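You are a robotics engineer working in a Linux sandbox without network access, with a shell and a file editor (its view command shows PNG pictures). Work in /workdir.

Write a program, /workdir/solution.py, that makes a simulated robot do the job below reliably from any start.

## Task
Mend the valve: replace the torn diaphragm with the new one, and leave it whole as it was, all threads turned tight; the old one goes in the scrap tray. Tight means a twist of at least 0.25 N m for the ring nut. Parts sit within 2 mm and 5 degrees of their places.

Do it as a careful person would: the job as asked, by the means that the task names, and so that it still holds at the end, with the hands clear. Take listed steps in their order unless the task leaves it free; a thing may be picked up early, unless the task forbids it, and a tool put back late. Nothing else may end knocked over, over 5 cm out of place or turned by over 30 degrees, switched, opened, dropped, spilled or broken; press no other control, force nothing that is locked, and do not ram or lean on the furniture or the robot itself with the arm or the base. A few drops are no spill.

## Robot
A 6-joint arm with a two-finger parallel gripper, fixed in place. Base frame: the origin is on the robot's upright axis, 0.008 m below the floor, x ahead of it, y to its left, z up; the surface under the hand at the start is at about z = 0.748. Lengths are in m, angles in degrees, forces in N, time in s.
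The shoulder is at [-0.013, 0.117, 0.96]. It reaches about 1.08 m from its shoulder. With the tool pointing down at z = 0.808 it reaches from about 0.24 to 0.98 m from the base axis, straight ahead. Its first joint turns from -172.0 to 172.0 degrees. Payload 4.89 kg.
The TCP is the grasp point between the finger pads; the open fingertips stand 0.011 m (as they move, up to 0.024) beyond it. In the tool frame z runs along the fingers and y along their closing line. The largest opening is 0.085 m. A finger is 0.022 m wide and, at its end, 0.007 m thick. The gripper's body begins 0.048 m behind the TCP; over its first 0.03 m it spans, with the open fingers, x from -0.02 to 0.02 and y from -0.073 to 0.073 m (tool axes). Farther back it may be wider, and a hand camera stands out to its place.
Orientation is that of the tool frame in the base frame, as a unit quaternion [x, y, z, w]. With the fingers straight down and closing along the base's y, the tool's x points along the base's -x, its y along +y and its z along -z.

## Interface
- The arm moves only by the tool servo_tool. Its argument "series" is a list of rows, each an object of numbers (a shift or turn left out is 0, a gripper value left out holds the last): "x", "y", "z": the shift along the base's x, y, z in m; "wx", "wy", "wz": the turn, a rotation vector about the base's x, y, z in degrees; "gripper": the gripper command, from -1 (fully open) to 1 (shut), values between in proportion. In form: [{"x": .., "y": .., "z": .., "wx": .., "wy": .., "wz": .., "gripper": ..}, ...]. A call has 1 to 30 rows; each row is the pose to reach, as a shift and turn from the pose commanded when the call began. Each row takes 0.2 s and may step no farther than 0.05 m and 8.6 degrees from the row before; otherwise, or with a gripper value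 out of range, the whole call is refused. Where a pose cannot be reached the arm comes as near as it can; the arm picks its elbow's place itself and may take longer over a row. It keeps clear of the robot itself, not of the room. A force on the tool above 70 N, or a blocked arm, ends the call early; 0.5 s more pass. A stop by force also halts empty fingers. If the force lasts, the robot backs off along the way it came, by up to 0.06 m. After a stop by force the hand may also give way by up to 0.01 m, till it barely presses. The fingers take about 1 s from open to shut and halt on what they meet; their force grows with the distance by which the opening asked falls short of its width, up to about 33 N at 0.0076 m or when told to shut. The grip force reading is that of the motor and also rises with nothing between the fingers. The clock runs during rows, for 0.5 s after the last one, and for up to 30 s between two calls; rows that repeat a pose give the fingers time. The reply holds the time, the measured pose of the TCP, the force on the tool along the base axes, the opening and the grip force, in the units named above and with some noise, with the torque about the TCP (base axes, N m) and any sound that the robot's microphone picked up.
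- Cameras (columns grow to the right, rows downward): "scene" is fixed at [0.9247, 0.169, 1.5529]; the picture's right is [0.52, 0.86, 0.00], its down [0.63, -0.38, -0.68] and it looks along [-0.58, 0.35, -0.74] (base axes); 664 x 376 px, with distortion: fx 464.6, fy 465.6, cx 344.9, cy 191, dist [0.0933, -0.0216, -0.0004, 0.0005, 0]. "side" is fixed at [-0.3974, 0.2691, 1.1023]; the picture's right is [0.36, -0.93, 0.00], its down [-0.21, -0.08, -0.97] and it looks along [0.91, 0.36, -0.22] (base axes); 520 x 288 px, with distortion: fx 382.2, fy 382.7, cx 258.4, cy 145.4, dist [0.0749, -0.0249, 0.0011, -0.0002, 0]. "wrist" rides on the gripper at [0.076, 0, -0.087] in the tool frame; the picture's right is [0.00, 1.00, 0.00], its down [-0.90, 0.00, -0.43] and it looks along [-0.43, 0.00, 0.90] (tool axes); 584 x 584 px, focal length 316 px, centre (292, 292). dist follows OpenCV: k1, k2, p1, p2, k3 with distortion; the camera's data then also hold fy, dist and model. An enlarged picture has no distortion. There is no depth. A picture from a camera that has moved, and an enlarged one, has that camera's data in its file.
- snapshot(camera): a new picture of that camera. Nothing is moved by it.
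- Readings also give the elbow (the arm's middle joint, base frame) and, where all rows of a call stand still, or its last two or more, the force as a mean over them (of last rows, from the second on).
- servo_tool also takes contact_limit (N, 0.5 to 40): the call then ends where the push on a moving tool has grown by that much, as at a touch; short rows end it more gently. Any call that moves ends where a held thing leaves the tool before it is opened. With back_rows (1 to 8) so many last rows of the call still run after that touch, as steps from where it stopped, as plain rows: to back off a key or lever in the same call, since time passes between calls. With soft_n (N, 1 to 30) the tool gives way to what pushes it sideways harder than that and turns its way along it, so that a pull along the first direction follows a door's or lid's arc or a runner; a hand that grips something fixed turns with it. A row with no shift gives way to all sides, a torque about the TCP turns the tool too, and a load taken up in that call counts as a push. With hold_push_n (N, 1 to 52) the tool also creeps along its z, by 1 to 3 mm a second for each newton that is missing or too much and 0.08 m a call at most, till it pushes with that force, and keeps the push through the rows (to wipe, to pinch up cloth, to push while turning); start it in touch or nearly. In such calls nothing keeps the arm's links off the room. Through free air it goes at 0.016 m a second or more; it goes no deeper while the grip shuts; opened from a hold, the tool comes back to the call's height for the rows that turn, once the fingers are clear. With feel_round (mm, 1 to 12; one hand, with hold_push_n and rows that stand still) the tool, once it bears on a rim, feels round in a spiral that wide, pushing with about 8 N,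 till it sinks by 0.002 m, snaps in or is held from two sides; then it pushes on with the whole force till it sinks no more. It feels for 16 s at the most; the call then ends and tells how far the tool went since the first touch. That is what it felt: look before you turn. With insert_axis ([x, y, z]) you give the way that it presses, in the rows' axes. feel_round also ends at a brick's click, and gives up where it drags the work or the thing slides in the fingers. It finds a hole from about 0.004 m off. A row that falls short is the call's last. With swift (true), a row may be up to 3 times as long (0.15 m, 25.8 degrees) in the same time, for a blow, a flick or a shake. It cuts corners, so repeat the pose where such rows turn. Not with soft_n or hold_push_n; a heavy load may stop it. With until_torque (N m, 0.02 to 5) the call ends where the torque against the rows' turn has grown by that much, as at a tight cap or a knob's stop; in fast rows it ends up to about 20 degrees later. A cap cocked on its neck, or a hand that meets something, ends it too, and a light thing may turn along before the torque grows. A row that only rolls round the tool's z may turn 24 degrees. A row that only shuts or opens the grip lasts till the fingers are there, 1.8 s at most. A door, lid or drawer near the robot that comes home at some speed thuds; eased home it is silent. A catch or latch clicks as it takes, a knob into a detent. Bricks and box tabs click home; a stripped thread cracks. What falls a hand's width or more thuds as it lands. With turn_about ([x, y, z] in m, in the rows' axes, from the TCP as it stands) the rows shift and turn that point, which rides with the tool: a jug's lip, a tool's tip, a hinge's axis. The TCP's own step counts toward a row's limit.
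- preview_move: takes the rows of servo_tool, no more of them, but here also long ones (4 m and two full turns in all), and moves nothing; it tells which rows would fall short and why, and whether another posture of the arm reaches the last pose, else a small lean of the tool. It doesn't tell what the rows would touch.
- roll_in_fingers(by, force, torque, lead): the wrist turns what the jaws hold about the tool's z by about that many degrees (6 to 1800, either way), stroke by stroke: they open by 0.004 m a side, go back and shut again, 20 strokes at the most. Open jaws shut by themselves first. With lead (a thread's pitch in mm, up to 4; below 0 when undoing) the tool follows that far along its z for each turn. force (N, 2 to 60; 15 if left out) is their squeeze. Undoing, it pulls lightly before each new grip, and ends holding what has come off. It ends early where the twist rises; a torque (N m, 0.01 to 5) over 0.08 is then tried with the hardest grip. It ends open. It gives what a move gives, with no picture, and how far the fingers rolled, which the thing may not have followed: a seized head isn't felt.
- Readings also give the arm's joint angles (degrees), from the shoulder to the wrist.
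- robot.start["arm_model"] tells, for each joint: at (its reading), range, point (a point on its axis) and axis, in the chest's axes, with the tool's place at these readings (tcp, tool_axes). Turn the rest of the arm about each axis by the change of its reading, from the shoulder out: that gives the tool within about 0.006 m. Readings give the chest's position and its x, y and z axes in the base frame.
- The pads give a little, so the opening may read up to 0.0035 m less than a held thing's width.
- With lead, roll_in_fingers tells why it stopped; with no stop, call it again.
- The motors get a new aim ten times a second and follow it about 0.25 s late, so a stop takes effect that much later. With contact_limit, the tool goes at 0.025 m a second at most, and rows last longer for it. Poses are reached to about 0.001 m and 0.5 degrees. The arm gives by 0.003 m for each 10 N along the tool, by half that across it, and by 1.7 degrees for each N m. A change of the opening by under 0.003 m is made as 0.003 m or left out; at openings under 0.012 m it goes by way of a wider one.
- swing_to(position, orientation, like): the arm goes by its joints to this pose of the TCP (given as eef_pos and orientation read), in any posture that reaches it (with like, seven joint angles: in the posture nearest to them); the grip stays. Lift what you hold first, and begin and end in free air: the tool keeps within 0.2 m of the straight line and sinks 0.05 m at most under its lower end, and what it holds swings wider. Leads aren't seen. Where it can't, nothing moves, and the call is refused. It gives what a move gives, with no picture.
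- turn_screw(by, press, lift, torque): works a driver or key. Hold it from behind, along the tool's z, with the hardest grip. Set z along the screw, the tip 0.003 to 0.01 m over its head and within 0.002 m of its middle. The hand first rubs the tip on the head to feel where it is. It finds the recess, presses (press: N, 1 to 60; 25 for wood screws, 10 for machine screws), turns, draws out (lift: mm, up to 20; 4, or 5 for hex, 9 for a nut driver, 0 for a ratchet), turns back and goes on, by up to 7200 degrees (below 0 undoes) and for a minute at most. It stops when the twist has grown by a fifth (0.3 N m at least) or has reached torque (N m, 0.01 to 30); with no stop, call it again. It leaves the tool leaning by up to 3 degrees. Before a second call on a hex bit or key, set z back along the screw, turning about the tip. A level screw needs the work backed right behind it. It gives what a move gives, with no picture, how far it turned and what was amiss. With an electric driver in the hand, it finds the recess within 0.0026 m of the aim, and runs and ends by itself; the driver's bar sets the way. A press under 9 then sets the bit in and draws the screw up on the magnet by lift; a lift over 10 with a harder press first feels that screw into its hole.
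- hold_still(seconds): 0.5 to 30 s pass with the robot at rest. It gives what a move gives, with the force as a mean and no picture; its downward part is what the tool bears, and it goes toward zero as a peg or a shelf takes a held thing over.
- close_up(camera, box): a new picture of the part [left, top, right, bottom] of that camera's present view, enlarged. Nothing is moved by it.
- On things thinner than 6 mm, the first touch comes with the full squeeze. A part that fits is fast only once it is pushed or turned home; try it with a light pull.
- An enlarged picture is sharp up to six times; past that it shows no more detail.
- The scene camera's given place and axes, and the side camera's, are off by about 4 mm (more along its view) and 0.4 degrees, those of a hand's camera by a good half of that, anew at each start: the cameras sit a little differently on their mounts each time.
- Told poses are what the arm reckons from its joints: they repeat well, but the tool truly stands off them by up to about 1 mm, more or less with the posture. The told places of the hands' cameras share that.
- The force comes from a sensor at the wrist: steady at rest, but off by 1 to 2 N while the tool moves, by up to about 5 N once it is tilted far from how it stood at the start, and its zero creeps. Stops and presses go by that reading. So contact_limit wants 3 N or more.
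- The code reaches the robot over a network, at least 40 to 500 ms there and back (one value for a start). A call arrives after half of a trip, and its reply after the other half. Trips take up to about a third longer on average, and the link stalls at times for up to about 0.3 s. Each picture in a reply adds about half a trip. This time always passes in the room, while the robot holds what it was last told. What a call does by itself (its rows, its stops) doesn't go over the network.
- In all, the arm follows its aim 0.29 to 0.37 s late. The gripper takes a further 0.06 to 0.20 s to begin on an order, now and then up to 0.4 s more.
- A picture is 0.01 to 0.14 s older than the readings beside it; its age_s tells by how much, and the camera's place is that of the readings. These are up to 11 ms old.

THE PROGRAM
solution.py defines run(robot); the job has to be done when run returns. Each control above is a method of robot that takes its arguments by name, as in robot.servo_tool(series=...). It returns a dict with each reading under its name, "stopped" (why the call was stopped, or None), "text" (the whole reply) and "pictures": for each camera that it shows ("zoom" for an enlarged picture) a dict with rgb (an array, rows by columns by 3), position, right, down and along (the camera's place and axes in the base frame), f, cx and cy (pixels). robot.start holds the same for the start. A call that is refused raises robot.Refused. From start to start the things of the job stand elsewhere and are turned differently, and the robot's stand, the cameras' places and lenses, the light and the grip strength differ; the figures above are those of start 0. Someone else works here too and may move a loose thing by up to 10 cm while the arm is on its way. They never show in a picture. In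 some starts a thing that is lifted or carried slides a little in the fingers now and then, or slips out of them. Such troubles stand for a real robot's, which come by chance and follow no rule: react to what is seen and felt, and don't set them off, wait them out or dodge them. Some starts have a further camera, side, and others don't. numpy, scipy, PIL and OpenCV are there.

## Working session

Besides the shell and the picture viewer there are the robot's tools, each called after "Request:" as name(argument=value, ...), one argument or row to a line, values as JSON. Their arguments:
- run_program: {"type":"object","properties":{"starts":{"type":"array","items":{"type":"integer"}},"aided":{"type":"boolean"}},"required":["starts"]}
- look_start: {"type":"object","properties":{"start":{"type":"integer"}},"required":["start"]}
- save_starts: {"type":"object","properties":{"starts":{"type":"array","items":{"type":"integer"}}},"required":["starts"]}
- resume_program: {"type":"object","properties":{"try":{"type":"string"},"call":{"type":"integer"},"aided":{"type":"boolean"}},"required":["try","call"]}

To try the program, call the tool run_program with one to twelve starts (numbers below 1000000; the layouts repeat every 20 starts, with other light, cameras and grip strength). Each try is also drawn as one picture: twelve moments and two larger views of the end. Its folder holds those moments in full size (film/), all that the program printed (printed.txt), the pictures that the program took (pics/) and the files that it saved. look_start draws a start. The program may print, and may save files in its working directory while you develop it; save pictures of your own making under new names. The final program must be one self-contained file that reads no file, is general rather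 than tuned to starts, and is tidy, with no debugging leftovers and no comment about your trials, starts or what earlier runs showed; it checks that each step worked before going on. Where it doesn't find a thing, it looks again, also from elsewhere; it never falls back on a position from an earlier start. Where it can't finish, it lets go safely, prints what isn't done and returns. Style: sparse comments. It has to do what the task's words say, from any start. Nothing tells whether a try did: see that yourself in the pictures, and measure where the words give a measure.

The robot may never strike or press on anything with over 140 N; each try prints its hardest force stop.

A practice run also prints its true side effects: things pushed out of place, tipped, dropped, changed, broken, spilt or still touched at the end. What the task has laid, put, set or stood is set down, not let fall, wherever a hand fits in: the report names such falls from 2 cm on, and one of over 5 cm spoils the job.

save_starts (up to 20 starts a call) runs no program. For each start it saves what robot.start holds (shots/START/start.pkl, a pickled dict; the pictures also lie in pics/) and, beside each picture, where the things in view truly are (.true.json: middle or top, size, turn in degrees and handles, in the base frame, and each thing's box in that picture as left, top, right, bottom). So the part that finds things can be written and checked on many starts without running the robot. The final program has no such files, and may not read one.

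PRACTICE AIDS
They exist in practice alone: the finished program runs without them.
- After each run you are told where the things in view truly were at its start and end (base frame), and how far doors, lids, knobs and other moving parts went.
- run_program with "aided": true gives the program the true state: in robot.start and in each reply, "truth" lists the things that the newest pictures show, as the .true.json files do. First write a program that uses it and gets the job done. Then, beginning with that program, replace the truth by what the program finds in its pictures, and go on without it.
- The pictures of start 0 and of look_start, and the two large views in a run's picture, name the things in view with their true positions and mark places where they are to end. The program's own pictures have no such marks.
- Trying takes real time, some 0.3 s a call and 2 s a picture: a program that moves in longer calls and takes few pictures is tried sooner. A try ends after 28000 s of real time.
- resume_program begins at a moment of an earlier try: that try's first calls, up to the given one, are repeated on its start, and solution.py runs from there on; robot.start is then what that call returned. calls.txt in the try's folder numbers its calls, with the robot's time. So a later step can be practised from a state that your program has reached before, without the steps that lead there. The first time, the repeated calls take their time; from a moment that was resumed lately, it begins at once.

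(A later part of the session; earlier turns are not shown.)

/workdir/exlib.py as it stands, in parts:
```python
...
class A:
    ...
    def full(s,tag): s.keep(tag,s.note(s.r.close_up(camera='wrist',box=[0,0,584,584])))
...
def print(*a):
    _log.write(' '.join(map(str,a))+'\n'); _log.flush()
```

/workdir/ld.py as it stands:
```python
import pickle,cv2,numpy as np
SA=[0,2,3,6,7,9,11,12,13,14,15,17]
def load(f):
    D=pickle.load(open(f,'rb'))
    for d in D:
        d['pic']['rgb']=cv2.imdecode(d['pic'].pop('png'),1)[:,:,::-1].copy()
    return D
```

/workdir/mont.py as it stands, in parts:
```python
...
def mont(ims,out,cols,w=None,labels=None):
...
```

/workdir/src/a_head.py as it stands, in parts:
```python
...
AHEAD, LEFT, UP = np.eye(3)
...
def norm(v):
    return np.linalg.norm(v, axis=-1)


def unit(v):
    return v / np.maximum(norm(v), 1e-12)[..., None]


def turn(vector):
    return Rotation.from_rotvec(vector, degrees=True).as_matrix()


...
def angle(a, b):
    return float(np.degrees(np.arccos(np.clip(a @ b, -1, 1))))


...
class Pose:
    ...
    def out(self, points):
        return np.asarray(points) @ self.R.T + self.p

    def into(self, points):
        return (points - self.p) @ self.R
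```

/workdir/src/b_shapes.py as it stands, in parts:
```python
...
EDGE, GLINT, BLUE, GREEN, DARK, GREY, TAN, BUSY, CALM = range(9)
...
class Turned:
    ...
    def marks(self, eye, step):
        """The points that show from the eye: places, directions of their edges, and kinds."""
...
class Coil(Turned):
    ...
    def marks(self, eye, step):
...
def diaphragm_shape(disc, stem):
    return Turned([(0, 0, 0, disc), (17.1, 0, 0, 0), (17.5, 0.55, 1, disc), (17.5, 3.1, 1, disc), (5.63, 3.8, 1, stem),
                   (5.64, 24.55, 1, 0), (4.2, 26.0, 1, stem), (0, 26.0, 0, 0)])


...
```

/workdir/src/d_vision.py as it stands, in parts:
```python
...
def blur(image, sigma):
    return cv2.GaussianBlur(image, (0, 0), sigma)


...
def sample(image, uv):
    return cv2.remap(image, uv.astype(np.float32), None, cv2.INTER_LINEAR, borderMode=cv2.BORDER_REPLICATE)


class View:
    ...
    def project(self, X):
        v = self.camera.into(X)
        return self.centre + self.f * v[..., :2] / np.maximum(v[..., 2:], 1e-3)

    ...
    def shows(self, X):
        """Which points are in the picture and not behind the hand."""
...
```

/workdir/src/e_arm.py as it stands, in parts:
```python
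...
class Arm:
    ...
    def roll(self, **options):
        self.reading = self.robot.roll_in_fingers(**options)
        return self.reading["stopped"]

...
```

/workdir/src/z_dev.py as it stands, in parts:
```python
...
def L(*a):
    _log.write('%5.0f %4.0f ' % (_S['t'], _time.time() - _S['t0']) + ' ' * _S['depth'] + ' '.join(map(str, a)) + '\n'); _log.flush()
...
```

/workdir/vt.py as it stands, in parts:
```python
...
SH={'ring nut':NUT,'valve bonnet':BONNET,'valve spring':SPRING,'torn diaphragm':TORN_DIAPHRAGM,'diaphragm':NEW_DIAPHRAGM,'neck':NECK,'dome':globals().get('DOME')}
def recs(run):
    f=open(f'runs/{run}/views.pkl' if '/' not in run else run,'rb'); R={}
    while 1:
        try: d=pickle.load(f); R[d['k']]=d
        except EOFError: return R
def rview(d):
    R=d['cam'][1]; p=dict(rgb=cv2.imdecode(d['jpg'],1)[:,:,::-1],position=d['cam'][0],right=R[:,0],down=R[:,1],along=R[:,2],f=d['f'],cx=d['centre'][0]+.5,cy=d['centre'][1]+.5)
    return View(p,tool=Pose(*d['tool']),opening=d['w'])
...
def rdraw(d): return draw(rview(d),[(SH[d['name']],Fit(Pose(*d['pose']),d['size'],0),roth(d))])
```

```bash
cd /workdir && cat src/z_dev.py build.sh lg.sh sv.py vt.py; ls keep/v runs | head -80
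```

```text
# ================= development logging
import time as _time, pickle as _pickle, traceback as _tb
np.set_printoptions(precision=2, suppress=True, linewidth=220)
_log = open('log.txt', 'a'); _S = dict(n=0, depth=0, T={}, t0=_time.time(), rep=None, k=0, t=0)
def L(*a):
    _log.write('%5.0f %4.0f ' % (_S['t'], _time.time() - _S['t0']) + ' ' * _S['depth'] + ' '.join(map(str, a)) + '\n'); _log.flush()
_NAMES = {id(DOME): 'dome', id(NUT): 'ring nut', id(BONNET): 'valve bonnet', id(SPRING): 'valve spring', id(TORN_DIAPHRAGM): 'torn diaphragm', id(NEW_DIAPHRAGM): 'diaphragm'}
_KEYS = {'time', 'eef_pos', 'orientation', 'contact_force', 'mean force', 'ft_torque', 'grip_width', 'gripper_force', 'joint angles', 'stopped', 'text', 'pictures', 'truth', 'elbow', 'chest position', 'chest axes'}
class _Proxy:
    def __init__(s, r): s._r = r; s.start = r.start; s.Refused = r.Refused
    def __getattr__(s, name):
        def f(**k):
            if _S['n'] > 420: raise SystemError('dev call budget')
            r = getattr(s._r, name)(**k); _S['n'] += 1
            for t in r.get('truth') or []:
                if 'centre' in t: _S['T'][t['name']] = dict(t, n=_S['n'])
            if 'eef_pos' in r:
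                _S['t'] = r['time']
                L('.', _S['n'], name[:5], len(k.get('series', [])), {a: round(float(b), 2) for a, b in k.items() if isinstance(b, (int, float))} or '', np.round(r['eef_pos'], 4).tolist(), 'j6', r['joint angles'][-1], 'F', r['contact_force'], 'Tz', r['ft_torque'][2], 'w', r['grip_width'], r['gripper_force'], (r['stopped'] or '').replace('the force on the tool changed by as much as was asked', 'TOUCH').split('; the commanded')[0], r.get('sound') or '')
                if name != 'servo_tool' or set(r) - _KEYS: L('..', ' | '.join(l for l in r['text'].split('\n') if not l.startswith(('chest', 'elbow', 'time', 'eef', 'orien', 'contact_f', 'ft_', 'grip', 'joint'))))
            return r
        return f
def _wrap(cls, name):
    g = getattr(cls, name)
    def f(self, *a, **k):
        L('>', name, *[x.name for x in a if isinstance(x, Part)]); _S['depth'] += 1
        try: return g(self, *a, **k)
        except Exception as e:
            if not getattr(e, 'seen', 0): L('!!', name, repr(e)); print('!', int(_S['t']), str(e)[:90]); e.seen = 1
            raise
        finally: _S['depth'] -= 1
    setattr(cls, name, f)
for _n in 'find_valve calibrate locate examine plan_grasp reach_for pick look_in_hand release set_down make_ready lower_in unscrew take_off scrap find_tray put_in screw_on let_go survey tighten'.split():
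    if hasattr(Repair, _n): _wrap(Repair, _n)
def _report(tag, views, shape, fit, others):
    _S['k'] += 1; rep = _S['rep']; mid = fit.pose.out(UP * shape.height * fit.size / 2); name = _NAMES[id(shape)]; t = _S['T'].get(name)
    L('*', _S['k'], tag, name, len(views), 'score %.2f' % fit.score, 'at', (fit.pose.p - rep.bench.valve.p) * 1000 if rep.bench else '', 'tilt %.1f' % angle(fit.pose.z, UP), 'size %.3f' % (fit.size * 1000),
      *(('err', (mid - t['centre']) * 1000, t['tilt'], 'old' * (t['n'] != _S['n'])) if t else ()))
    v = views[-1]; im = np.clip(v.rgb * 140 + .5, 0, 255).astype(np.uint8)[:, :, ::-1].copy()
    with open('views.pkl', 'ab') as o:
        pk = lambda P: (P.p, P.R)
        _pickle.dump(dict(k=_S['k'], tag=tag, name=name, jpg=cv2.imencode('.jpg', im, [1, 96])[1], cam=pk(v.camera), f=v.f, centre=v.centre, tool=pk(v.tool), w=v.opening, pose=pk(fit.pose), size=fit.size, score=fit.score, truth=t, others=[(_NAMES.get(id(a), 'neck'), pk(b)) for a, b in others]), o)
_best = best_fit
def best_fit(views, shape, size, poses, shifts, others=(), **k):
    fit = _best(views, shape, size, poses, shifts, others, **k)
    if shape is not DOME or _S['rep'].bench or fit.score > .45: _report('hand' if k.get('gripped') else 'fit', views, shape, fit, others)
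    return fit
_lih = Repair.look_in_hand
def _look(self):
    a = self.in_hand; ok = _lih(self); b = self.in_hand; t = _S['T'].get(_NAMES[id(self.held.shape)])
    L('* in hand', ok, a.p * 1000, np.degrees(a.z[:2]), '->', b.p * 1000, np.degrees(b.z[:2]), *(('err', (self.middle(self.held) - t['centre']) * 1000, t['tilt']) if t else ()))
    return ok
Repair.look_in_hand = _look
_init = Repair.__init__
def _i(self, r): _init(self, r); _S['rep'] = self
Repair.__init__ = _i
_run = run
def run(robot):
    try: _run(_Proxy(robot))
    except Exception: L(_tb.format_exc()); print(_tb.format_exc()[-500:])
    L('end', 'cpu %.0f' % _time.process_time())
#!/bin/bash
cd /workdir
if [ "$1" = final ]; then cat src/[a-y]_*.py > solution.py; else cat src/[a-z]_*.py $1 > solution.py; fi
python -c "import solution" && wc -l solution.py
#!/bin/bash
# lg.sh run from to [pattern]
awk -v a=$2 -v b=$3 '$1>=a && $1<=b' runs/$1/log.txt | sed -E 's/^ *([0-9]+) +[0-9]+ +/\1 /; s/\{.contact_limit.: ([0-9]+)\.0\}/c\1/; s/ size [0-9.]+//; s/ +/ /g; s/\[ /[/g; s/ \]/]/g; s/, / /g; s/stopped in row/row/' | grep -E "${4:-.}" | cut -c1-${5:-200}
from vt import *
import sys
ims=[];L=[]
for a in sys.argv[3:]:
    run,ks=a.split(':'); R=recs(run)
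    for k in ([k for k in R if R[k]['tag']==ks or R[k]['name']==ks] if not ks[0].isdigit() else map(int,ks.split(','))):
        ims.append(rdraw(R[k])); L.append(f"{run} {k} {R[k]['score']:.2f}")
mont(ims,'tmp/m.png',int(sys.argv[1]),int(sys.argv[2]),L)
import time,glob
from ld import *; from mont import mont
for f in sorted(glob.glob('src/[a-y]_*.py')): exec(open(f).read())
np.set_printoptions(precision=3,suppress=True,linewidth=200)
def draw(v,items,w=140):
    im=np.clip(v.rgb*w,0,255).astype(np.uint8)[:,:,::-1].copy()
    for shape,fit,oth in items:
        P,T,K=marks_in(v,shape,fit.pose,fit.size,1.0,oth)
        for u,k in zip(v.project(P),K):
            if k<=GLINT: cv2.circle(im,tuple(np.round(u*8).astype(int).tolist()),10,(0,0,255) if k==EDGE else (0,200,0),-1,cv2.LINE_AA,3)
    return im
def mkview(d,m=Pose([0,0,0])): return View(d['pic'],m,tool=Pose(d['pos'],Rotation.from_quat(d['ori']).as_matrix()),opening=d['w'])
SH={'ring nut':NUT,'valve bonnet':BONNET,'valve spring':SPRING,'torn diaphragm':TORN_DIAPHRAGM,'diaphragm':NEW_DIAPHRAGM,'neck':NECK,'dome':globals().get('DOME')}
def recs(run):
    f=open(f'runs/{run}/views.pkl' if '/' not in run else run,'rb'); R={}
    while 1:
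        try: d=pickle.load(f); R[d['k']]=d
        except EOFError: return R
def rview(d):
    R=d['cam'][1]; p=dict(rgb=cv2.imdecode(d['jpg'],1)[:,:,::-1],position=d['cam'][0],right=R[:,0],down=R[:,1],along=R[:,2],f=d['f'],cx=d['centre'][0]+.5,cy=d['centre'][1]+.5)
    return View(p,tool=Pose(*d['tool']),opening=d['w'])
def roth(d): return [(SH[n],Pose(*p)) for n,p in d['others']]
def rdraw(d): return draw(rview(d),[(SH[d['name']],Fit(Pose(*d['pose']),d['size'],0),roth(d))])
keep/v:
008_start0.pkl
008_start13.pkl
008_start6.pkl
009_start0.pkl
009_start13.pkl
009_start3.pkl
009_start6.pkl

runs:
002_start0
003_start0
004_start0
005_start0
006_start0
006_start11
006_start12
006_start13
006_start14
006_start15
006_start17
006_start2
006_start3
006_start6
006_start7
006_start9
007_start0
008_start0
008_start13
008_start6
009_start0
009_start13
009_start3
009_start6
```

```bash
cd /workdir && cat > t1.py <<'E'
from vt import *
for f in sorted(glob.glob('keep/v/*.pkl')):
    R=recs(f)
    for k,d in R.items():
        if d['tag']=='hand':
            t=d['truth']; T=Pose(*d['tool'])
            print(f[7:-4],k,d['name'],'w %.1f'%(d['w']*1000),'s %.3f'%(d['size']*1000),'sc %.2f'%d['score'],T.into(np.array(t['centre']))*1000 if t else None,t and t['tilt'],'tooltilt %.1f'%angle(T.z,-UP))
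print(t)
E
python t1.py; ls *.py
```

```text
008_start0 19 ring nut w 54.9 s 0.996 sc 0.78 [-0.267  0.115 19.199] 1 tooltilt 0.5
008_start0 22 valve bonnet w 24.0 s 0.996 sc 0.72 [ 0.433 -0.239 29.301] 0 tooltilt 0.1
008_start13 17 diaphragm w 9.2 s 1.021 sc 0.33 [ 3.348  0.316 22.28 ] 0 tooltilt 42.0
008_start13 22 ring nut w 56.1 s 1.021 sc 0.77 [-0.353 -0.256 16.902] 1 tooltilt 0.4
008_start13 25 valve bonnet w 24.4 s 1.021 sc 0.70 [ 0.642 -0.313 29.9  ] 0 tooltilt 0.4
008_start6 19 ring nut w 59.6 s 1.083 sc 0.75 [ 0.75   0.643 16.507] 1 tooltilt 0.4
008_start6 22 valve bonnet w 26.0 s 1.083 sc 0.73 [ 0.25   0.387 29.999] 0 tooltilt 0.1
009_start0 16 ring nut w 54.9 s 0.996 sc 0.79 [ 0.022 -0.47  19.808] 0 tooltilt 0.7
009_start0 19 valve bonnet w 24.0 s 0.996 sc 0.72 [ 0.314  0.225 29.498] 0 tooltilt 0.4
009_start0 22 valve spring w 18.9 s 0.996 sc 0.54 [ 1.068  0.087 20.907] 3 tooltilt 0.4
009_start0 25 torn diaphragm w 9.3 s 0.996 sc 0.46 [ 0.997 -0.065 23.605] 0 tooltilt 0.7
009_start0 30 diaphragm w 9.3 s 0.996 sc 0.42 [-0.028 -0.336 23.   ] 1 tooltilt 0.1
009_start0 31 diaphragm w 9.3 s 0.996 sc 0.43 [ 0.113 -0.194 23.1  ] 2 tooltilt 0.1
009_start0 32 diaphragm w 9.3 s 0.996 sc 0.45 [ 0.533 -0.121 23.095] 1 tooltilt 1.2
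009_start0 33 diaphragm w 9.3 s 0.996 sc 0.43 [-0.109 -0.9   22.81 ] 2 tooltilt 1.2
009_start0 34 diaphragm w 9.3 s 0.996 sc 0.46 [-0.514 -0.402 23.141] 1 tooltilt 2.4
009_start0 35 diaphragm w 9.3 s 0.996 sc 0.44 [-0.168 -0.625 23.167] 1 tooltilt 4.0
009_start0 36 diaphragm w 9.3 s 0.996 sc 0.41 [ 0.052 -0.935 23.12 ] 1 tooltilt 2.5
009_start0 40 diaphragm w 9.3 s 0.996 sc 0.44 [ 0.547 -0.532 23.901] 1 tooltilt 0.2
009_start0 41 diaphragm w 9.3 s 0.996 sc 0.43 [ 0.667 -0.509 23.594] 1 tooltilt 0.9
009_start0 46 valve spring w 18.9 s 0.996 sc 0.54 [-0.486 -0.353 23.401] 0 tooltilt 0.3
009_start0 47 valve spring w 18.9 s 0.996 sc 0.53 [-0.196 -0.213 23.161] 18 tooltilt 17.9
009_start0 50 valve spring w 19.2 s 0.996 sc 0.55 [ 0.654  0.025 23.1  ] 0 tooltilt 0.1
009_start0 51 valve spring w 19.2 s 0.996 sc 0.50 [ 0.681  0.093 23.924] 25 tooltilt 25.0
009_start0 54 valve spring w 19.2 s 0.996 sc 0.53 [ 1.286 -0.601 22.496] 1 tooltilt 0.2
009_start0 55 valve spring w 19.2 s 0.996 sc 0.53 [ 0.534 -0.63  22.37 ] 21 tooltilt 20.3
009_start13 15 diaphragm w 9.2 s 1.022 sc 0.34 [ 3.557 -0.326 22.889] 0 tooltilt 41.9
009_start13 20 ring nut w 55.4 s 1.022 sc 0.74 [-0.104 -0.488 16.499] 0 tooltilt 0.2
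009_start13 23 valve bonnet w 24.4 s 1.022 sc 0.69 [-0.123 -0.042 30.2  ] 0 tooltilt 0.2
009_start13 26 valve spring w 19.5 s 1.022 sc 0.51 [ 0.238 -0.625 22.901] 1 tooltilt 1.0
009_start13 29 torn diaphragm w 9.6 s 1.022 sc 0.46 [ 0.28  -0.838 24.706] 1 tooltilt 0.9
009_start13 34 diaphragm w 9.6 s 1.022 sc 0.46 [-0.385 -0.099 25.   ] 0 tooltilt 0.2
009_start13 39 valve spring w 19.5 s 1.022 sc 0.54 [-0.202  0.307 23.001] 0 tooltilt 0.1
009_start13 40 valve spring w 19.5 s 1.022 sc 0.51 [ 0.203 -0.583 22.447] 24 tooltilt 24.1
009_start13 43 valve spring w 19.5 s 1.022 sc 0.54 [-0.578  0.14  23.999] 0 tooltilt 0.4
009_start13 44 valve spring w 19.5 s 1.022 sc 0.50 [-0.689  0.694 24.184] 18 tooltilt 18.1
009_start13 47 valve spring w 19.5 s 1.022 sc 0.56 [ 0.815 -0.135 23.597] 0 tooltilt 0.3
009_start13 48 valve spring w 19.5 s 1.022 sc 0.50 [ 0.166 -0.514 23.509] 22 tooltilt 22.2
009_start3 14 diaphragm w 10.8 s 1.161 sc 0.40 [-2.469  0.534 22.079] 0 tooltilt 19.9
009_start3 15 diaphragm w 10.8 s 1.161 sc 0.44 [-3.085  0.563 22.584] 7 tooltilt 12.9
009_start3 20 ring nut w 62.5 s 1.161 sc 0.75 [ 0.204  0.064 19.899] 1 tooltilt 0.4
009_start3 23 valve bonnet w 27.9 s 1.161 sc 0.74 [-0.492  0.113 29.405] 0 tooltilt 0.5
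009_start3 26 valve spring w 22.0 s 1.161 sc 0.54 [-0.369  0.338 21.401] 3 tooltilt 0.4
009_start3 31 torn diaphragm w 10.8 s 1.161 sc 0.53 [-0.01   0.696 23.294] 0 tooltilt 0.8
009_start3 32 torn diaphragm w 10.8 s 1.161 sc 0.55 [-0.675  0.24  22.929] 12 tooltilt 11.6
009_start3 33 torn diaphragm w 10.8 s 1.161 sc 0.55 [-0.853  0.398 23.404] 10 tooltilt 10.0
009_start3 34 torn diaphragm w 10.8 s 1.161 sc 0.55 [-0.279  0.731 22.54 ] 7 tooltilt 7.2
009_start3 35 torn diaphragm w 10.8 s 1.161 sc 0.54 [-0.72   0.433 22.971] 7 tooltilt 6.6
009_start6 16 ring nut w 59.6 s 1.084 sc 0.75 [ 0.8    1.076 16.902] 0 tooltilt 0.1
009_start6 19 valve bonnet w 26.0 s 1.084 sc 0.72 [ 0.762  0.386 29.8  ] 0 tooltilt 0.0
009_start6 22 valve spring w 20.4 s 1.084 sc 0.52 [ 1.495  0.218 24.397] 6 tooltilt 0.3
009_start6 25 torn diaphragm w 10.0 s 1.084 sc 0.44 [ 1.341  0.199 22.894] 0 tooltilt 0.4
009_start6 30 diaphragm w 10.0 s 1.084 sc 0.48 [ 0.654  0.286 23.305] 1 tooltilt 0.4
009_start6 36 diaphragm w 10.0 s 1.084 sc 0.47 [ 0.242  0.105 24.7  ] 0 tooltilt 0.2
009_start6 37 diaphragm w 10.0 s 1.084 sc 0.48 [-0.249  0.534 24.108] 20 tooltilt 19.6
009_start6 41 diaphragm w 10.0 s 1.084 sc 0.50 [ 0.312  0.687 23.803] 1 tooltilt 0.3
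{'name': 'diaphragm', 'centre': [0.394, 0.564, 0.84], 'size': [0.038, 0.038, 0.028], 'yaw': -21.0, 'tilt': 1, 'foot_top_z': [0.826, 0.855], 'n': 180}
acc.py
ba.py
cal0.py
ex1.py
exlib.py
lay.py
ld.py
mont.py
solution.py
sp.py
sp2.py
sp3.py
sv.py
t1.py
t2.py
tab.py
vt.py
```

```bash
cd /workdir && cat > t1.py <<'E'
from vt import *
ims=[];L=[]
for f,ks in (('009_start0',(24,25,29,30)),('009_start3',(30,31))):
    R=recs(f'keep/v/{f}.pkl')
    for k in ks:
        d=R[k]; im=cv2.imdecode(d['jpg'],1)
        ims.append((np.clip((im/255.)**.6*1.2,0,1)*255).astype(np.uint8)); L.append(f"{f} {k} {d['name']}")
mont(ims,'tmp/m.png',3,584,L)
E
python t1.py
```

```text
(no output)
```

View /workdir/tmp/m.png

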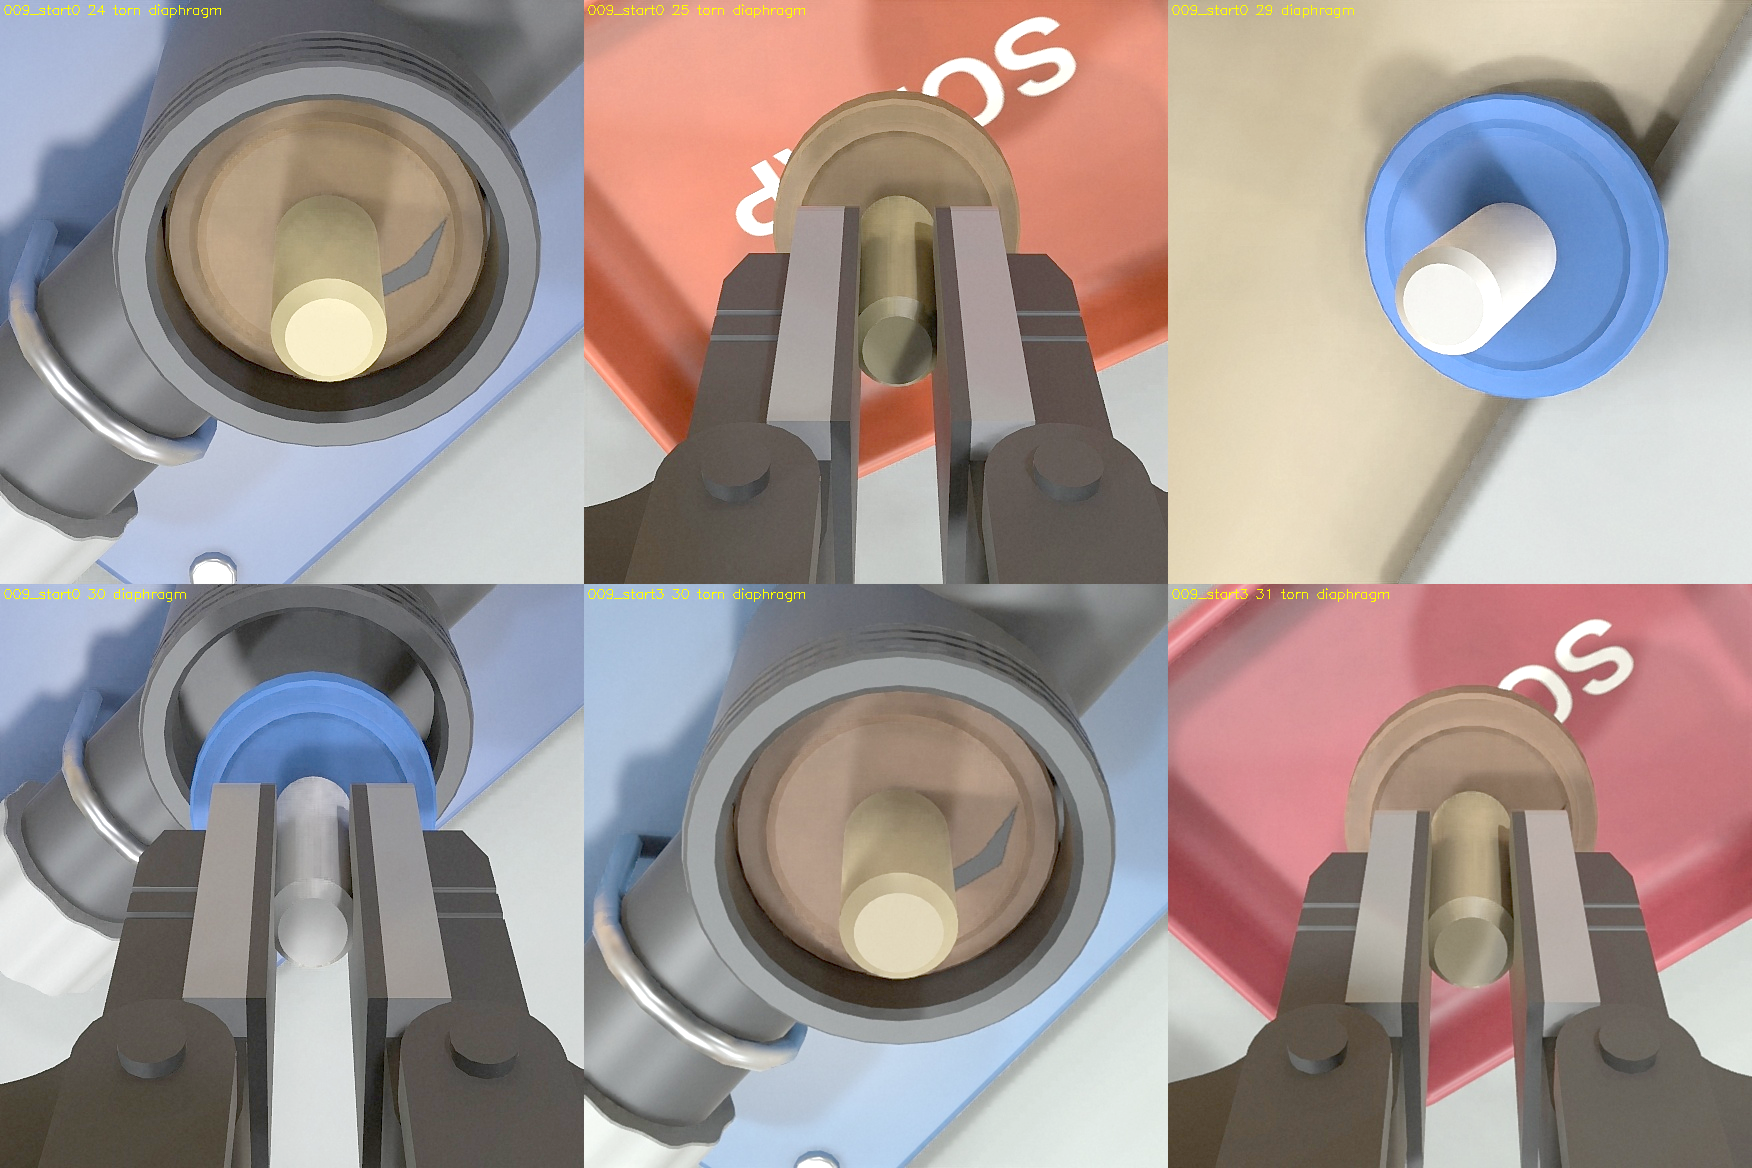

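```bash
cd /workdir && cat > t1.py <<'E'
from vt import *
rs=np.arange(3,19,.05); hs=np.arange(-2,7,.1)
acc=np.zeros((len(hs),len(rs)));n=0
a=np.linspace(0,2*np.pi,120,endpoint=False)
for f in sorted(glob.glob('keep/v/*.pkl')):
    R=recs(f)
    for k,d in R.items():
        if d['tag']=='fit' and d['name']=='diaphragm' and R.get(k-1,{}).get('name')=='diaphragm' and R[k-1]['tag']=='fit' and d['score']>.5:
            v=rview(d);P=Pose(*d['pose']);s=d['size']
            if np.linalg.norm(P.out(UP*13*s)-d['truth']['centre'])>.0015: continue
            print(f[7:-4],k,'%.2f'%d['score'],'%.1f'%angle(P.z,UP),d['truth']['tilt'],'%.0f'%angle(P.z,unit(v.camera.p-P.p)))
            gx=cv2.Sobel(v.tone,-1,1,0);gy=cv2.Sobel(v.tone,-1,0,1)
            for i,h in enumerate(hs):
                X=np.stack([rs[:,None]*np.cos(a),rs[:,None]*np.sin(a),np.full((len(rs),len(a)),h)],-1)
                uv=v.project(P.out(X*s)); t=unit(np.roll(uv,1,1)-np.roll(uv,-1,1))
                e=norm(sample(gx,uv)*t[...,1:]-sample(gy,uv)*t[...,:1])/8
                acc[i]+=(e/(e+.006)).mean(1)
            n+=1
acc/=n
im=cv2.applyColorMap(np.clip((acc-acc.min())/np.ptp(acc)*255,0,255).astype(np.uint8)[::-1],cv2.COLORMAP_JET)
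im=cv2.resize(im,None,fx=4,fy=8,interpolation=cv2.INTER_LINEAR)
for r in range(3,19): cv2.putText(im,str(r),(int((r-3)*80),im.shape[0]-5),0,.5,(255,255,255))
for h in range(-2,7): cv2.putText(im,str(h),(0,int(im.shape[0]-(h+2)*80)),0,.5,(255,255,255))
cv2.imwrite('tmp/m.png',im)
m=(acc==cv2.dilate(acc,np.ones((9,9))))&(acc>.25)
for i,j in zip(*np.nonzero(m)): print('%.2f %.1f %.2f'%(rs[j],hs[i],acc[i,j]))
E
python t1.py
```

```text
008_start0 16 0.85 20.9 21 22
008_start13 16 0.82 0.1 0 51
008_start13 19 0.83 0.1 0 24
008_start6 16 0.76 0.4 0 24
009_start0 13 0.86 20.9 21 22
009_start0 29 0.70 20.7 21 22
009_start0 38 0.87 31.6 32 45
009_start0 39 0.86 31.5 32 26
009_start0 43 0.81 0.4 0 24
009_start13 14 0.84 0.0 0 51
009_start13 17 0.85 0.0 0 24
009_start13 33 0.85 0.0 0 24
009_start13 36 0.77 0.3 0 25
009_start3 13 0.78 0.2 0 36
009_start6 13 0.80 0.2 0 23
009_start6 29 0.85 0.1 0 24
009_start6 32 0.86 32.4 33 45
009_start6 33 0.85 32.3 33 54
009_start6 34 0.85 32.4 33 45
009_start6 35 0.85 32.3 33 54
009_start6 39 0.83 32.6 32 46
009_start6 40 0.81 32.4 32 26
009_start6 43 0.87 23.1 23 41
009_start6 44 0.88 23.1 23 45
7.50 -2.0 0.46
8.75 -2.0 0.46
10.05 -2.0 0.46
11.85 -2.0 0.48
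8.05 -1.9 0.46
3.45 -1.7 0.53
13.30 -1.6 0.49
13.80 -1.6 0.50
7.15 -1.5 0.46
12.10 -1.5 0.48
7.90 -0.9 0.45
9.80 -0.9 0.46
11.60 -0.7 0.46
3.95 -0.3 0.54
14.80 -0.3 0.51
10.40 -0.2 0.46
11.90 0.1 0.46
14.25 0.3 0.52
3.25 0.5 0.51
15.35 0.5 0.52
12.10 0.6 0.46
8.60 1.0 0.44
14.20 1.4 0.52
11.45 1.8 0.44
17.90 1.9 0.79
9.25 2.6 0.42
17.50 3.0 0.87
13.00 3.5 0.66
10.70 3.6 0.40
14.90 3.6 0.62
11.15 3.7 0.40
17.15 3.7 0.82
13.95 3.9 0.73
5.70 4.0 0.74
10.25 4.1 0.40
10.60 5.0 0.40
13.90 6.1 0.57
15.85 6.7 0.61
3.00 6.9 0.42
10.80 6.9 0.42
```

View /workdir/tmp/m.png

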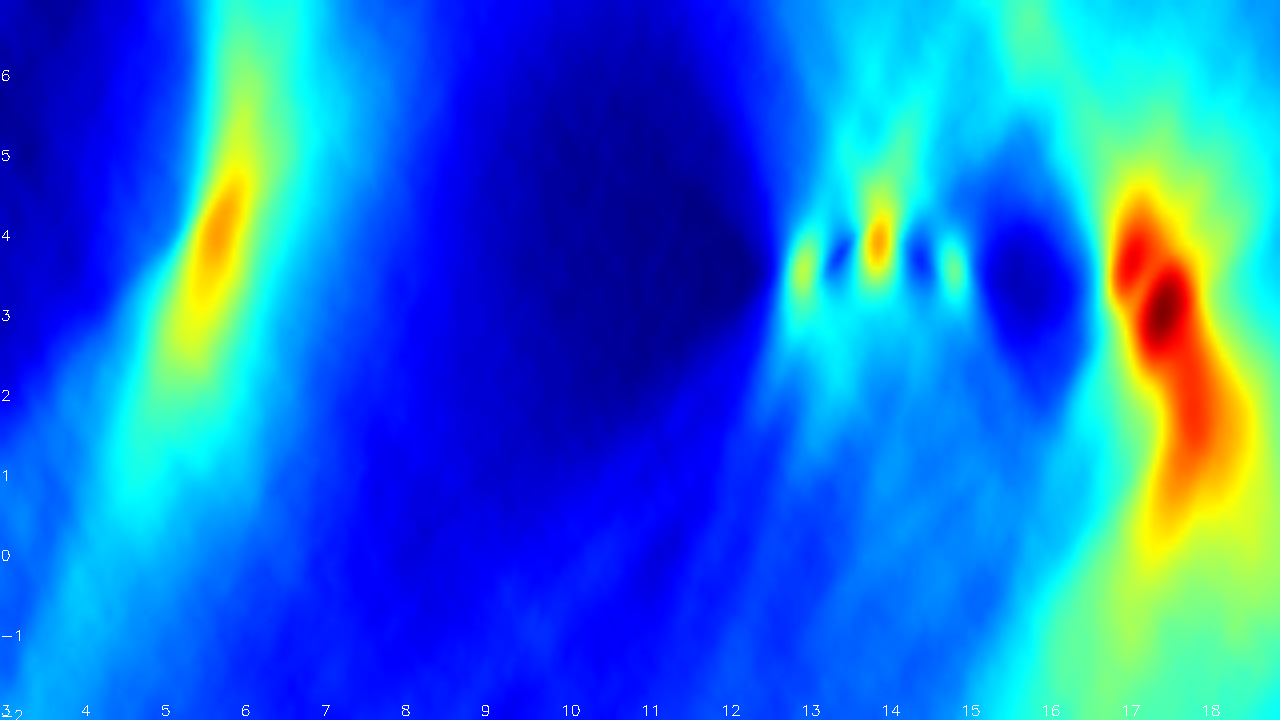

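```bash
cd /workdir && python - <<'E'
import re
s=open('src/b_shapes.py').read()
s=s.replace('''(17.5, 3.1, 1, disc), (5.63, 3.8, 1, stem),
                   (5.64, 24.55, 1, 0), (4.2, 26.0, 1, stem), (0, 26.0, 0, 0)])''','''(17.5, 3.1, 1, disc), (13.95, 3.9, 1, disc),
                   (5.63, 3.8, 1, stem), (5.64, 24.55, 1, 0), (4.2, 26.0, 1, stem), (0, 26.0, 0, 0)])''')
open('src/b_shapes.py','w').write(s)
E
cat > t1.py <<'E'
from vt import *
import vt
from scipy.optimize import minimize
for f in sorted(glob.glob('keep/v/009*.pkl')):
    R=recs(f)
    for k,d in R.items():
        if d['tag']=='hand' and 'diaph' in d['name'] and d['truth']['tilt']<2 and angle(Pose(*d['tool']).z,-UP)<2:
            v=rview(d);s=d['size'];T=v.tool;sh=SH[d['name']]
            c=np.array(d['truth']['centre']); R0=T.R@np.diag([1,-1,-1]); P=Pose(c-R0[:,2]*13*s,R0)
            pts,al,K=sh.marks(P.into(v.camera.p)/s,.5); pts=pts[K==EDGE];al=al[K==EDGE]
            gx=cv2.Sobel(blur(v.tone,1.),-1,1,0);gy=cv2.Sobel(blur(v.tone,1.),-1,0,1)
            def W(x,p): 
                q=(p-[0,0,13])*[1+x[3]/20,.82+x[4]/20,1+x[5]/20]
                return c+(q@turn([0,x[2]*2,0]).T*s+np.array([x[0],x[1],0])/1000)@R0.T
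            seen=v.shows(W(np.zeros(6),pts))
            def cost(x):
                uv=v.project(W(x,pts[seen])); t=unit(v.project(W(x,pts[seen]+al[seen]*.01))-uv)
                e=norm(sample(gx,uv[None])[0]*t[:,1:]-sample(gy,uv[None])[0]*t[:,:1])/8
                return -(e/(e+.006)).mean()
            rng=np.random.default_rng(0)
            X=rng.normal(size=(3000,6))*[.7,.5,.3,.7,.5,.5]; X=X[np.argsort([cost(x) for x in X])[:6]]
            b=min((minimize(cost,x,method='Powell') for x in X),key=lambda r:r.fun)
            x=b.x;print(f[7:-4],k,d['name'][:4],'w/s %.3f'%(d['w']/s/11.28),'%.2f'%-b.fun,x[:3],'q %.3f %.3f %.3f'%(1+x[3]/20,.82+x[4]/20,1+x[5]/20))
E
python t1.py
```

```text
009_start0 25 torn w/s 0.828 0.87 [-0.721 -0.578 -0.087] q 1.015 0.841 0.985
009_start0 30 diap w/s 0.828 0.87 [-0.061 -0.663 -0.08 ] q 1.004 0.842 0.987
009_start0 32 diap w/s 0.828 0.89 [-0.485 -0.568 -1.09 ] q 1.005 0.841 0.986
009_start0 40 diap w/s 0.828 0.84 [-1.02  -0.554 -0.945] q 1.011 0.815 0.985
009_start0 41 diap w/s 0.828 0.85 [-0.538 -0.827 -0.28 ] q 1.000 0.847 0.985
009_start13 29 torn w/s 0.833 0.88 [-0.819 -0.523 -0.447] q 1.010 0.843 0.984
009_start13 34 diap w/s 0.833 0.89 [-0.769 -0.114 -0.206] q 1.024 0.858 0.981
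009_start3 31 torn w/s 0.825 0.86 [ 0.287  0.668 -0.026] q 0.994 0.852 0.997
009_start6 25 torn w/s 0.818 0.84 [-0.679  0.156  0.081] q 1.002 0.838 1.011
009_start6 30 diap w/s 0.818 0.89 [ 0.104  0.274 -0.273] q 1.002 0.836 0.998
009_start6 36 diap w/s 0.818 0.87 [-1.136  0.302 -1.282] q 1.021 0.831 0.967
009_start6 41 diap w/s 0.818 0.88 [-1.068  0.942 -0.246] q 1.021 0.847 0.998
```

```bash
cd /workdir && cat > t1.py <<'E'
from vt import *
ims=[];L=[]
for f,ks in (('009_start0',(21,22,46)),('009_start13',(38,39)),('009_start6',(21,))):
    R=recs(f'keep/v/{f}.pkl')
    for k in ks:
        d=R[k]; im=rdraw(d)
        ims.append((np.clip((im/255.)**.7*1.1,0,1)*255).astype(np.uint8)); L.append(f"{f} {k} {d['score']:.2f} tilt {angle(d['pose'][1][:,2],UP):.1f} {d['truth']['tilt']}")
mont(ims,'tmp/m.png',3,584,L)
E
python t1.py
```

```text
(no output)
```

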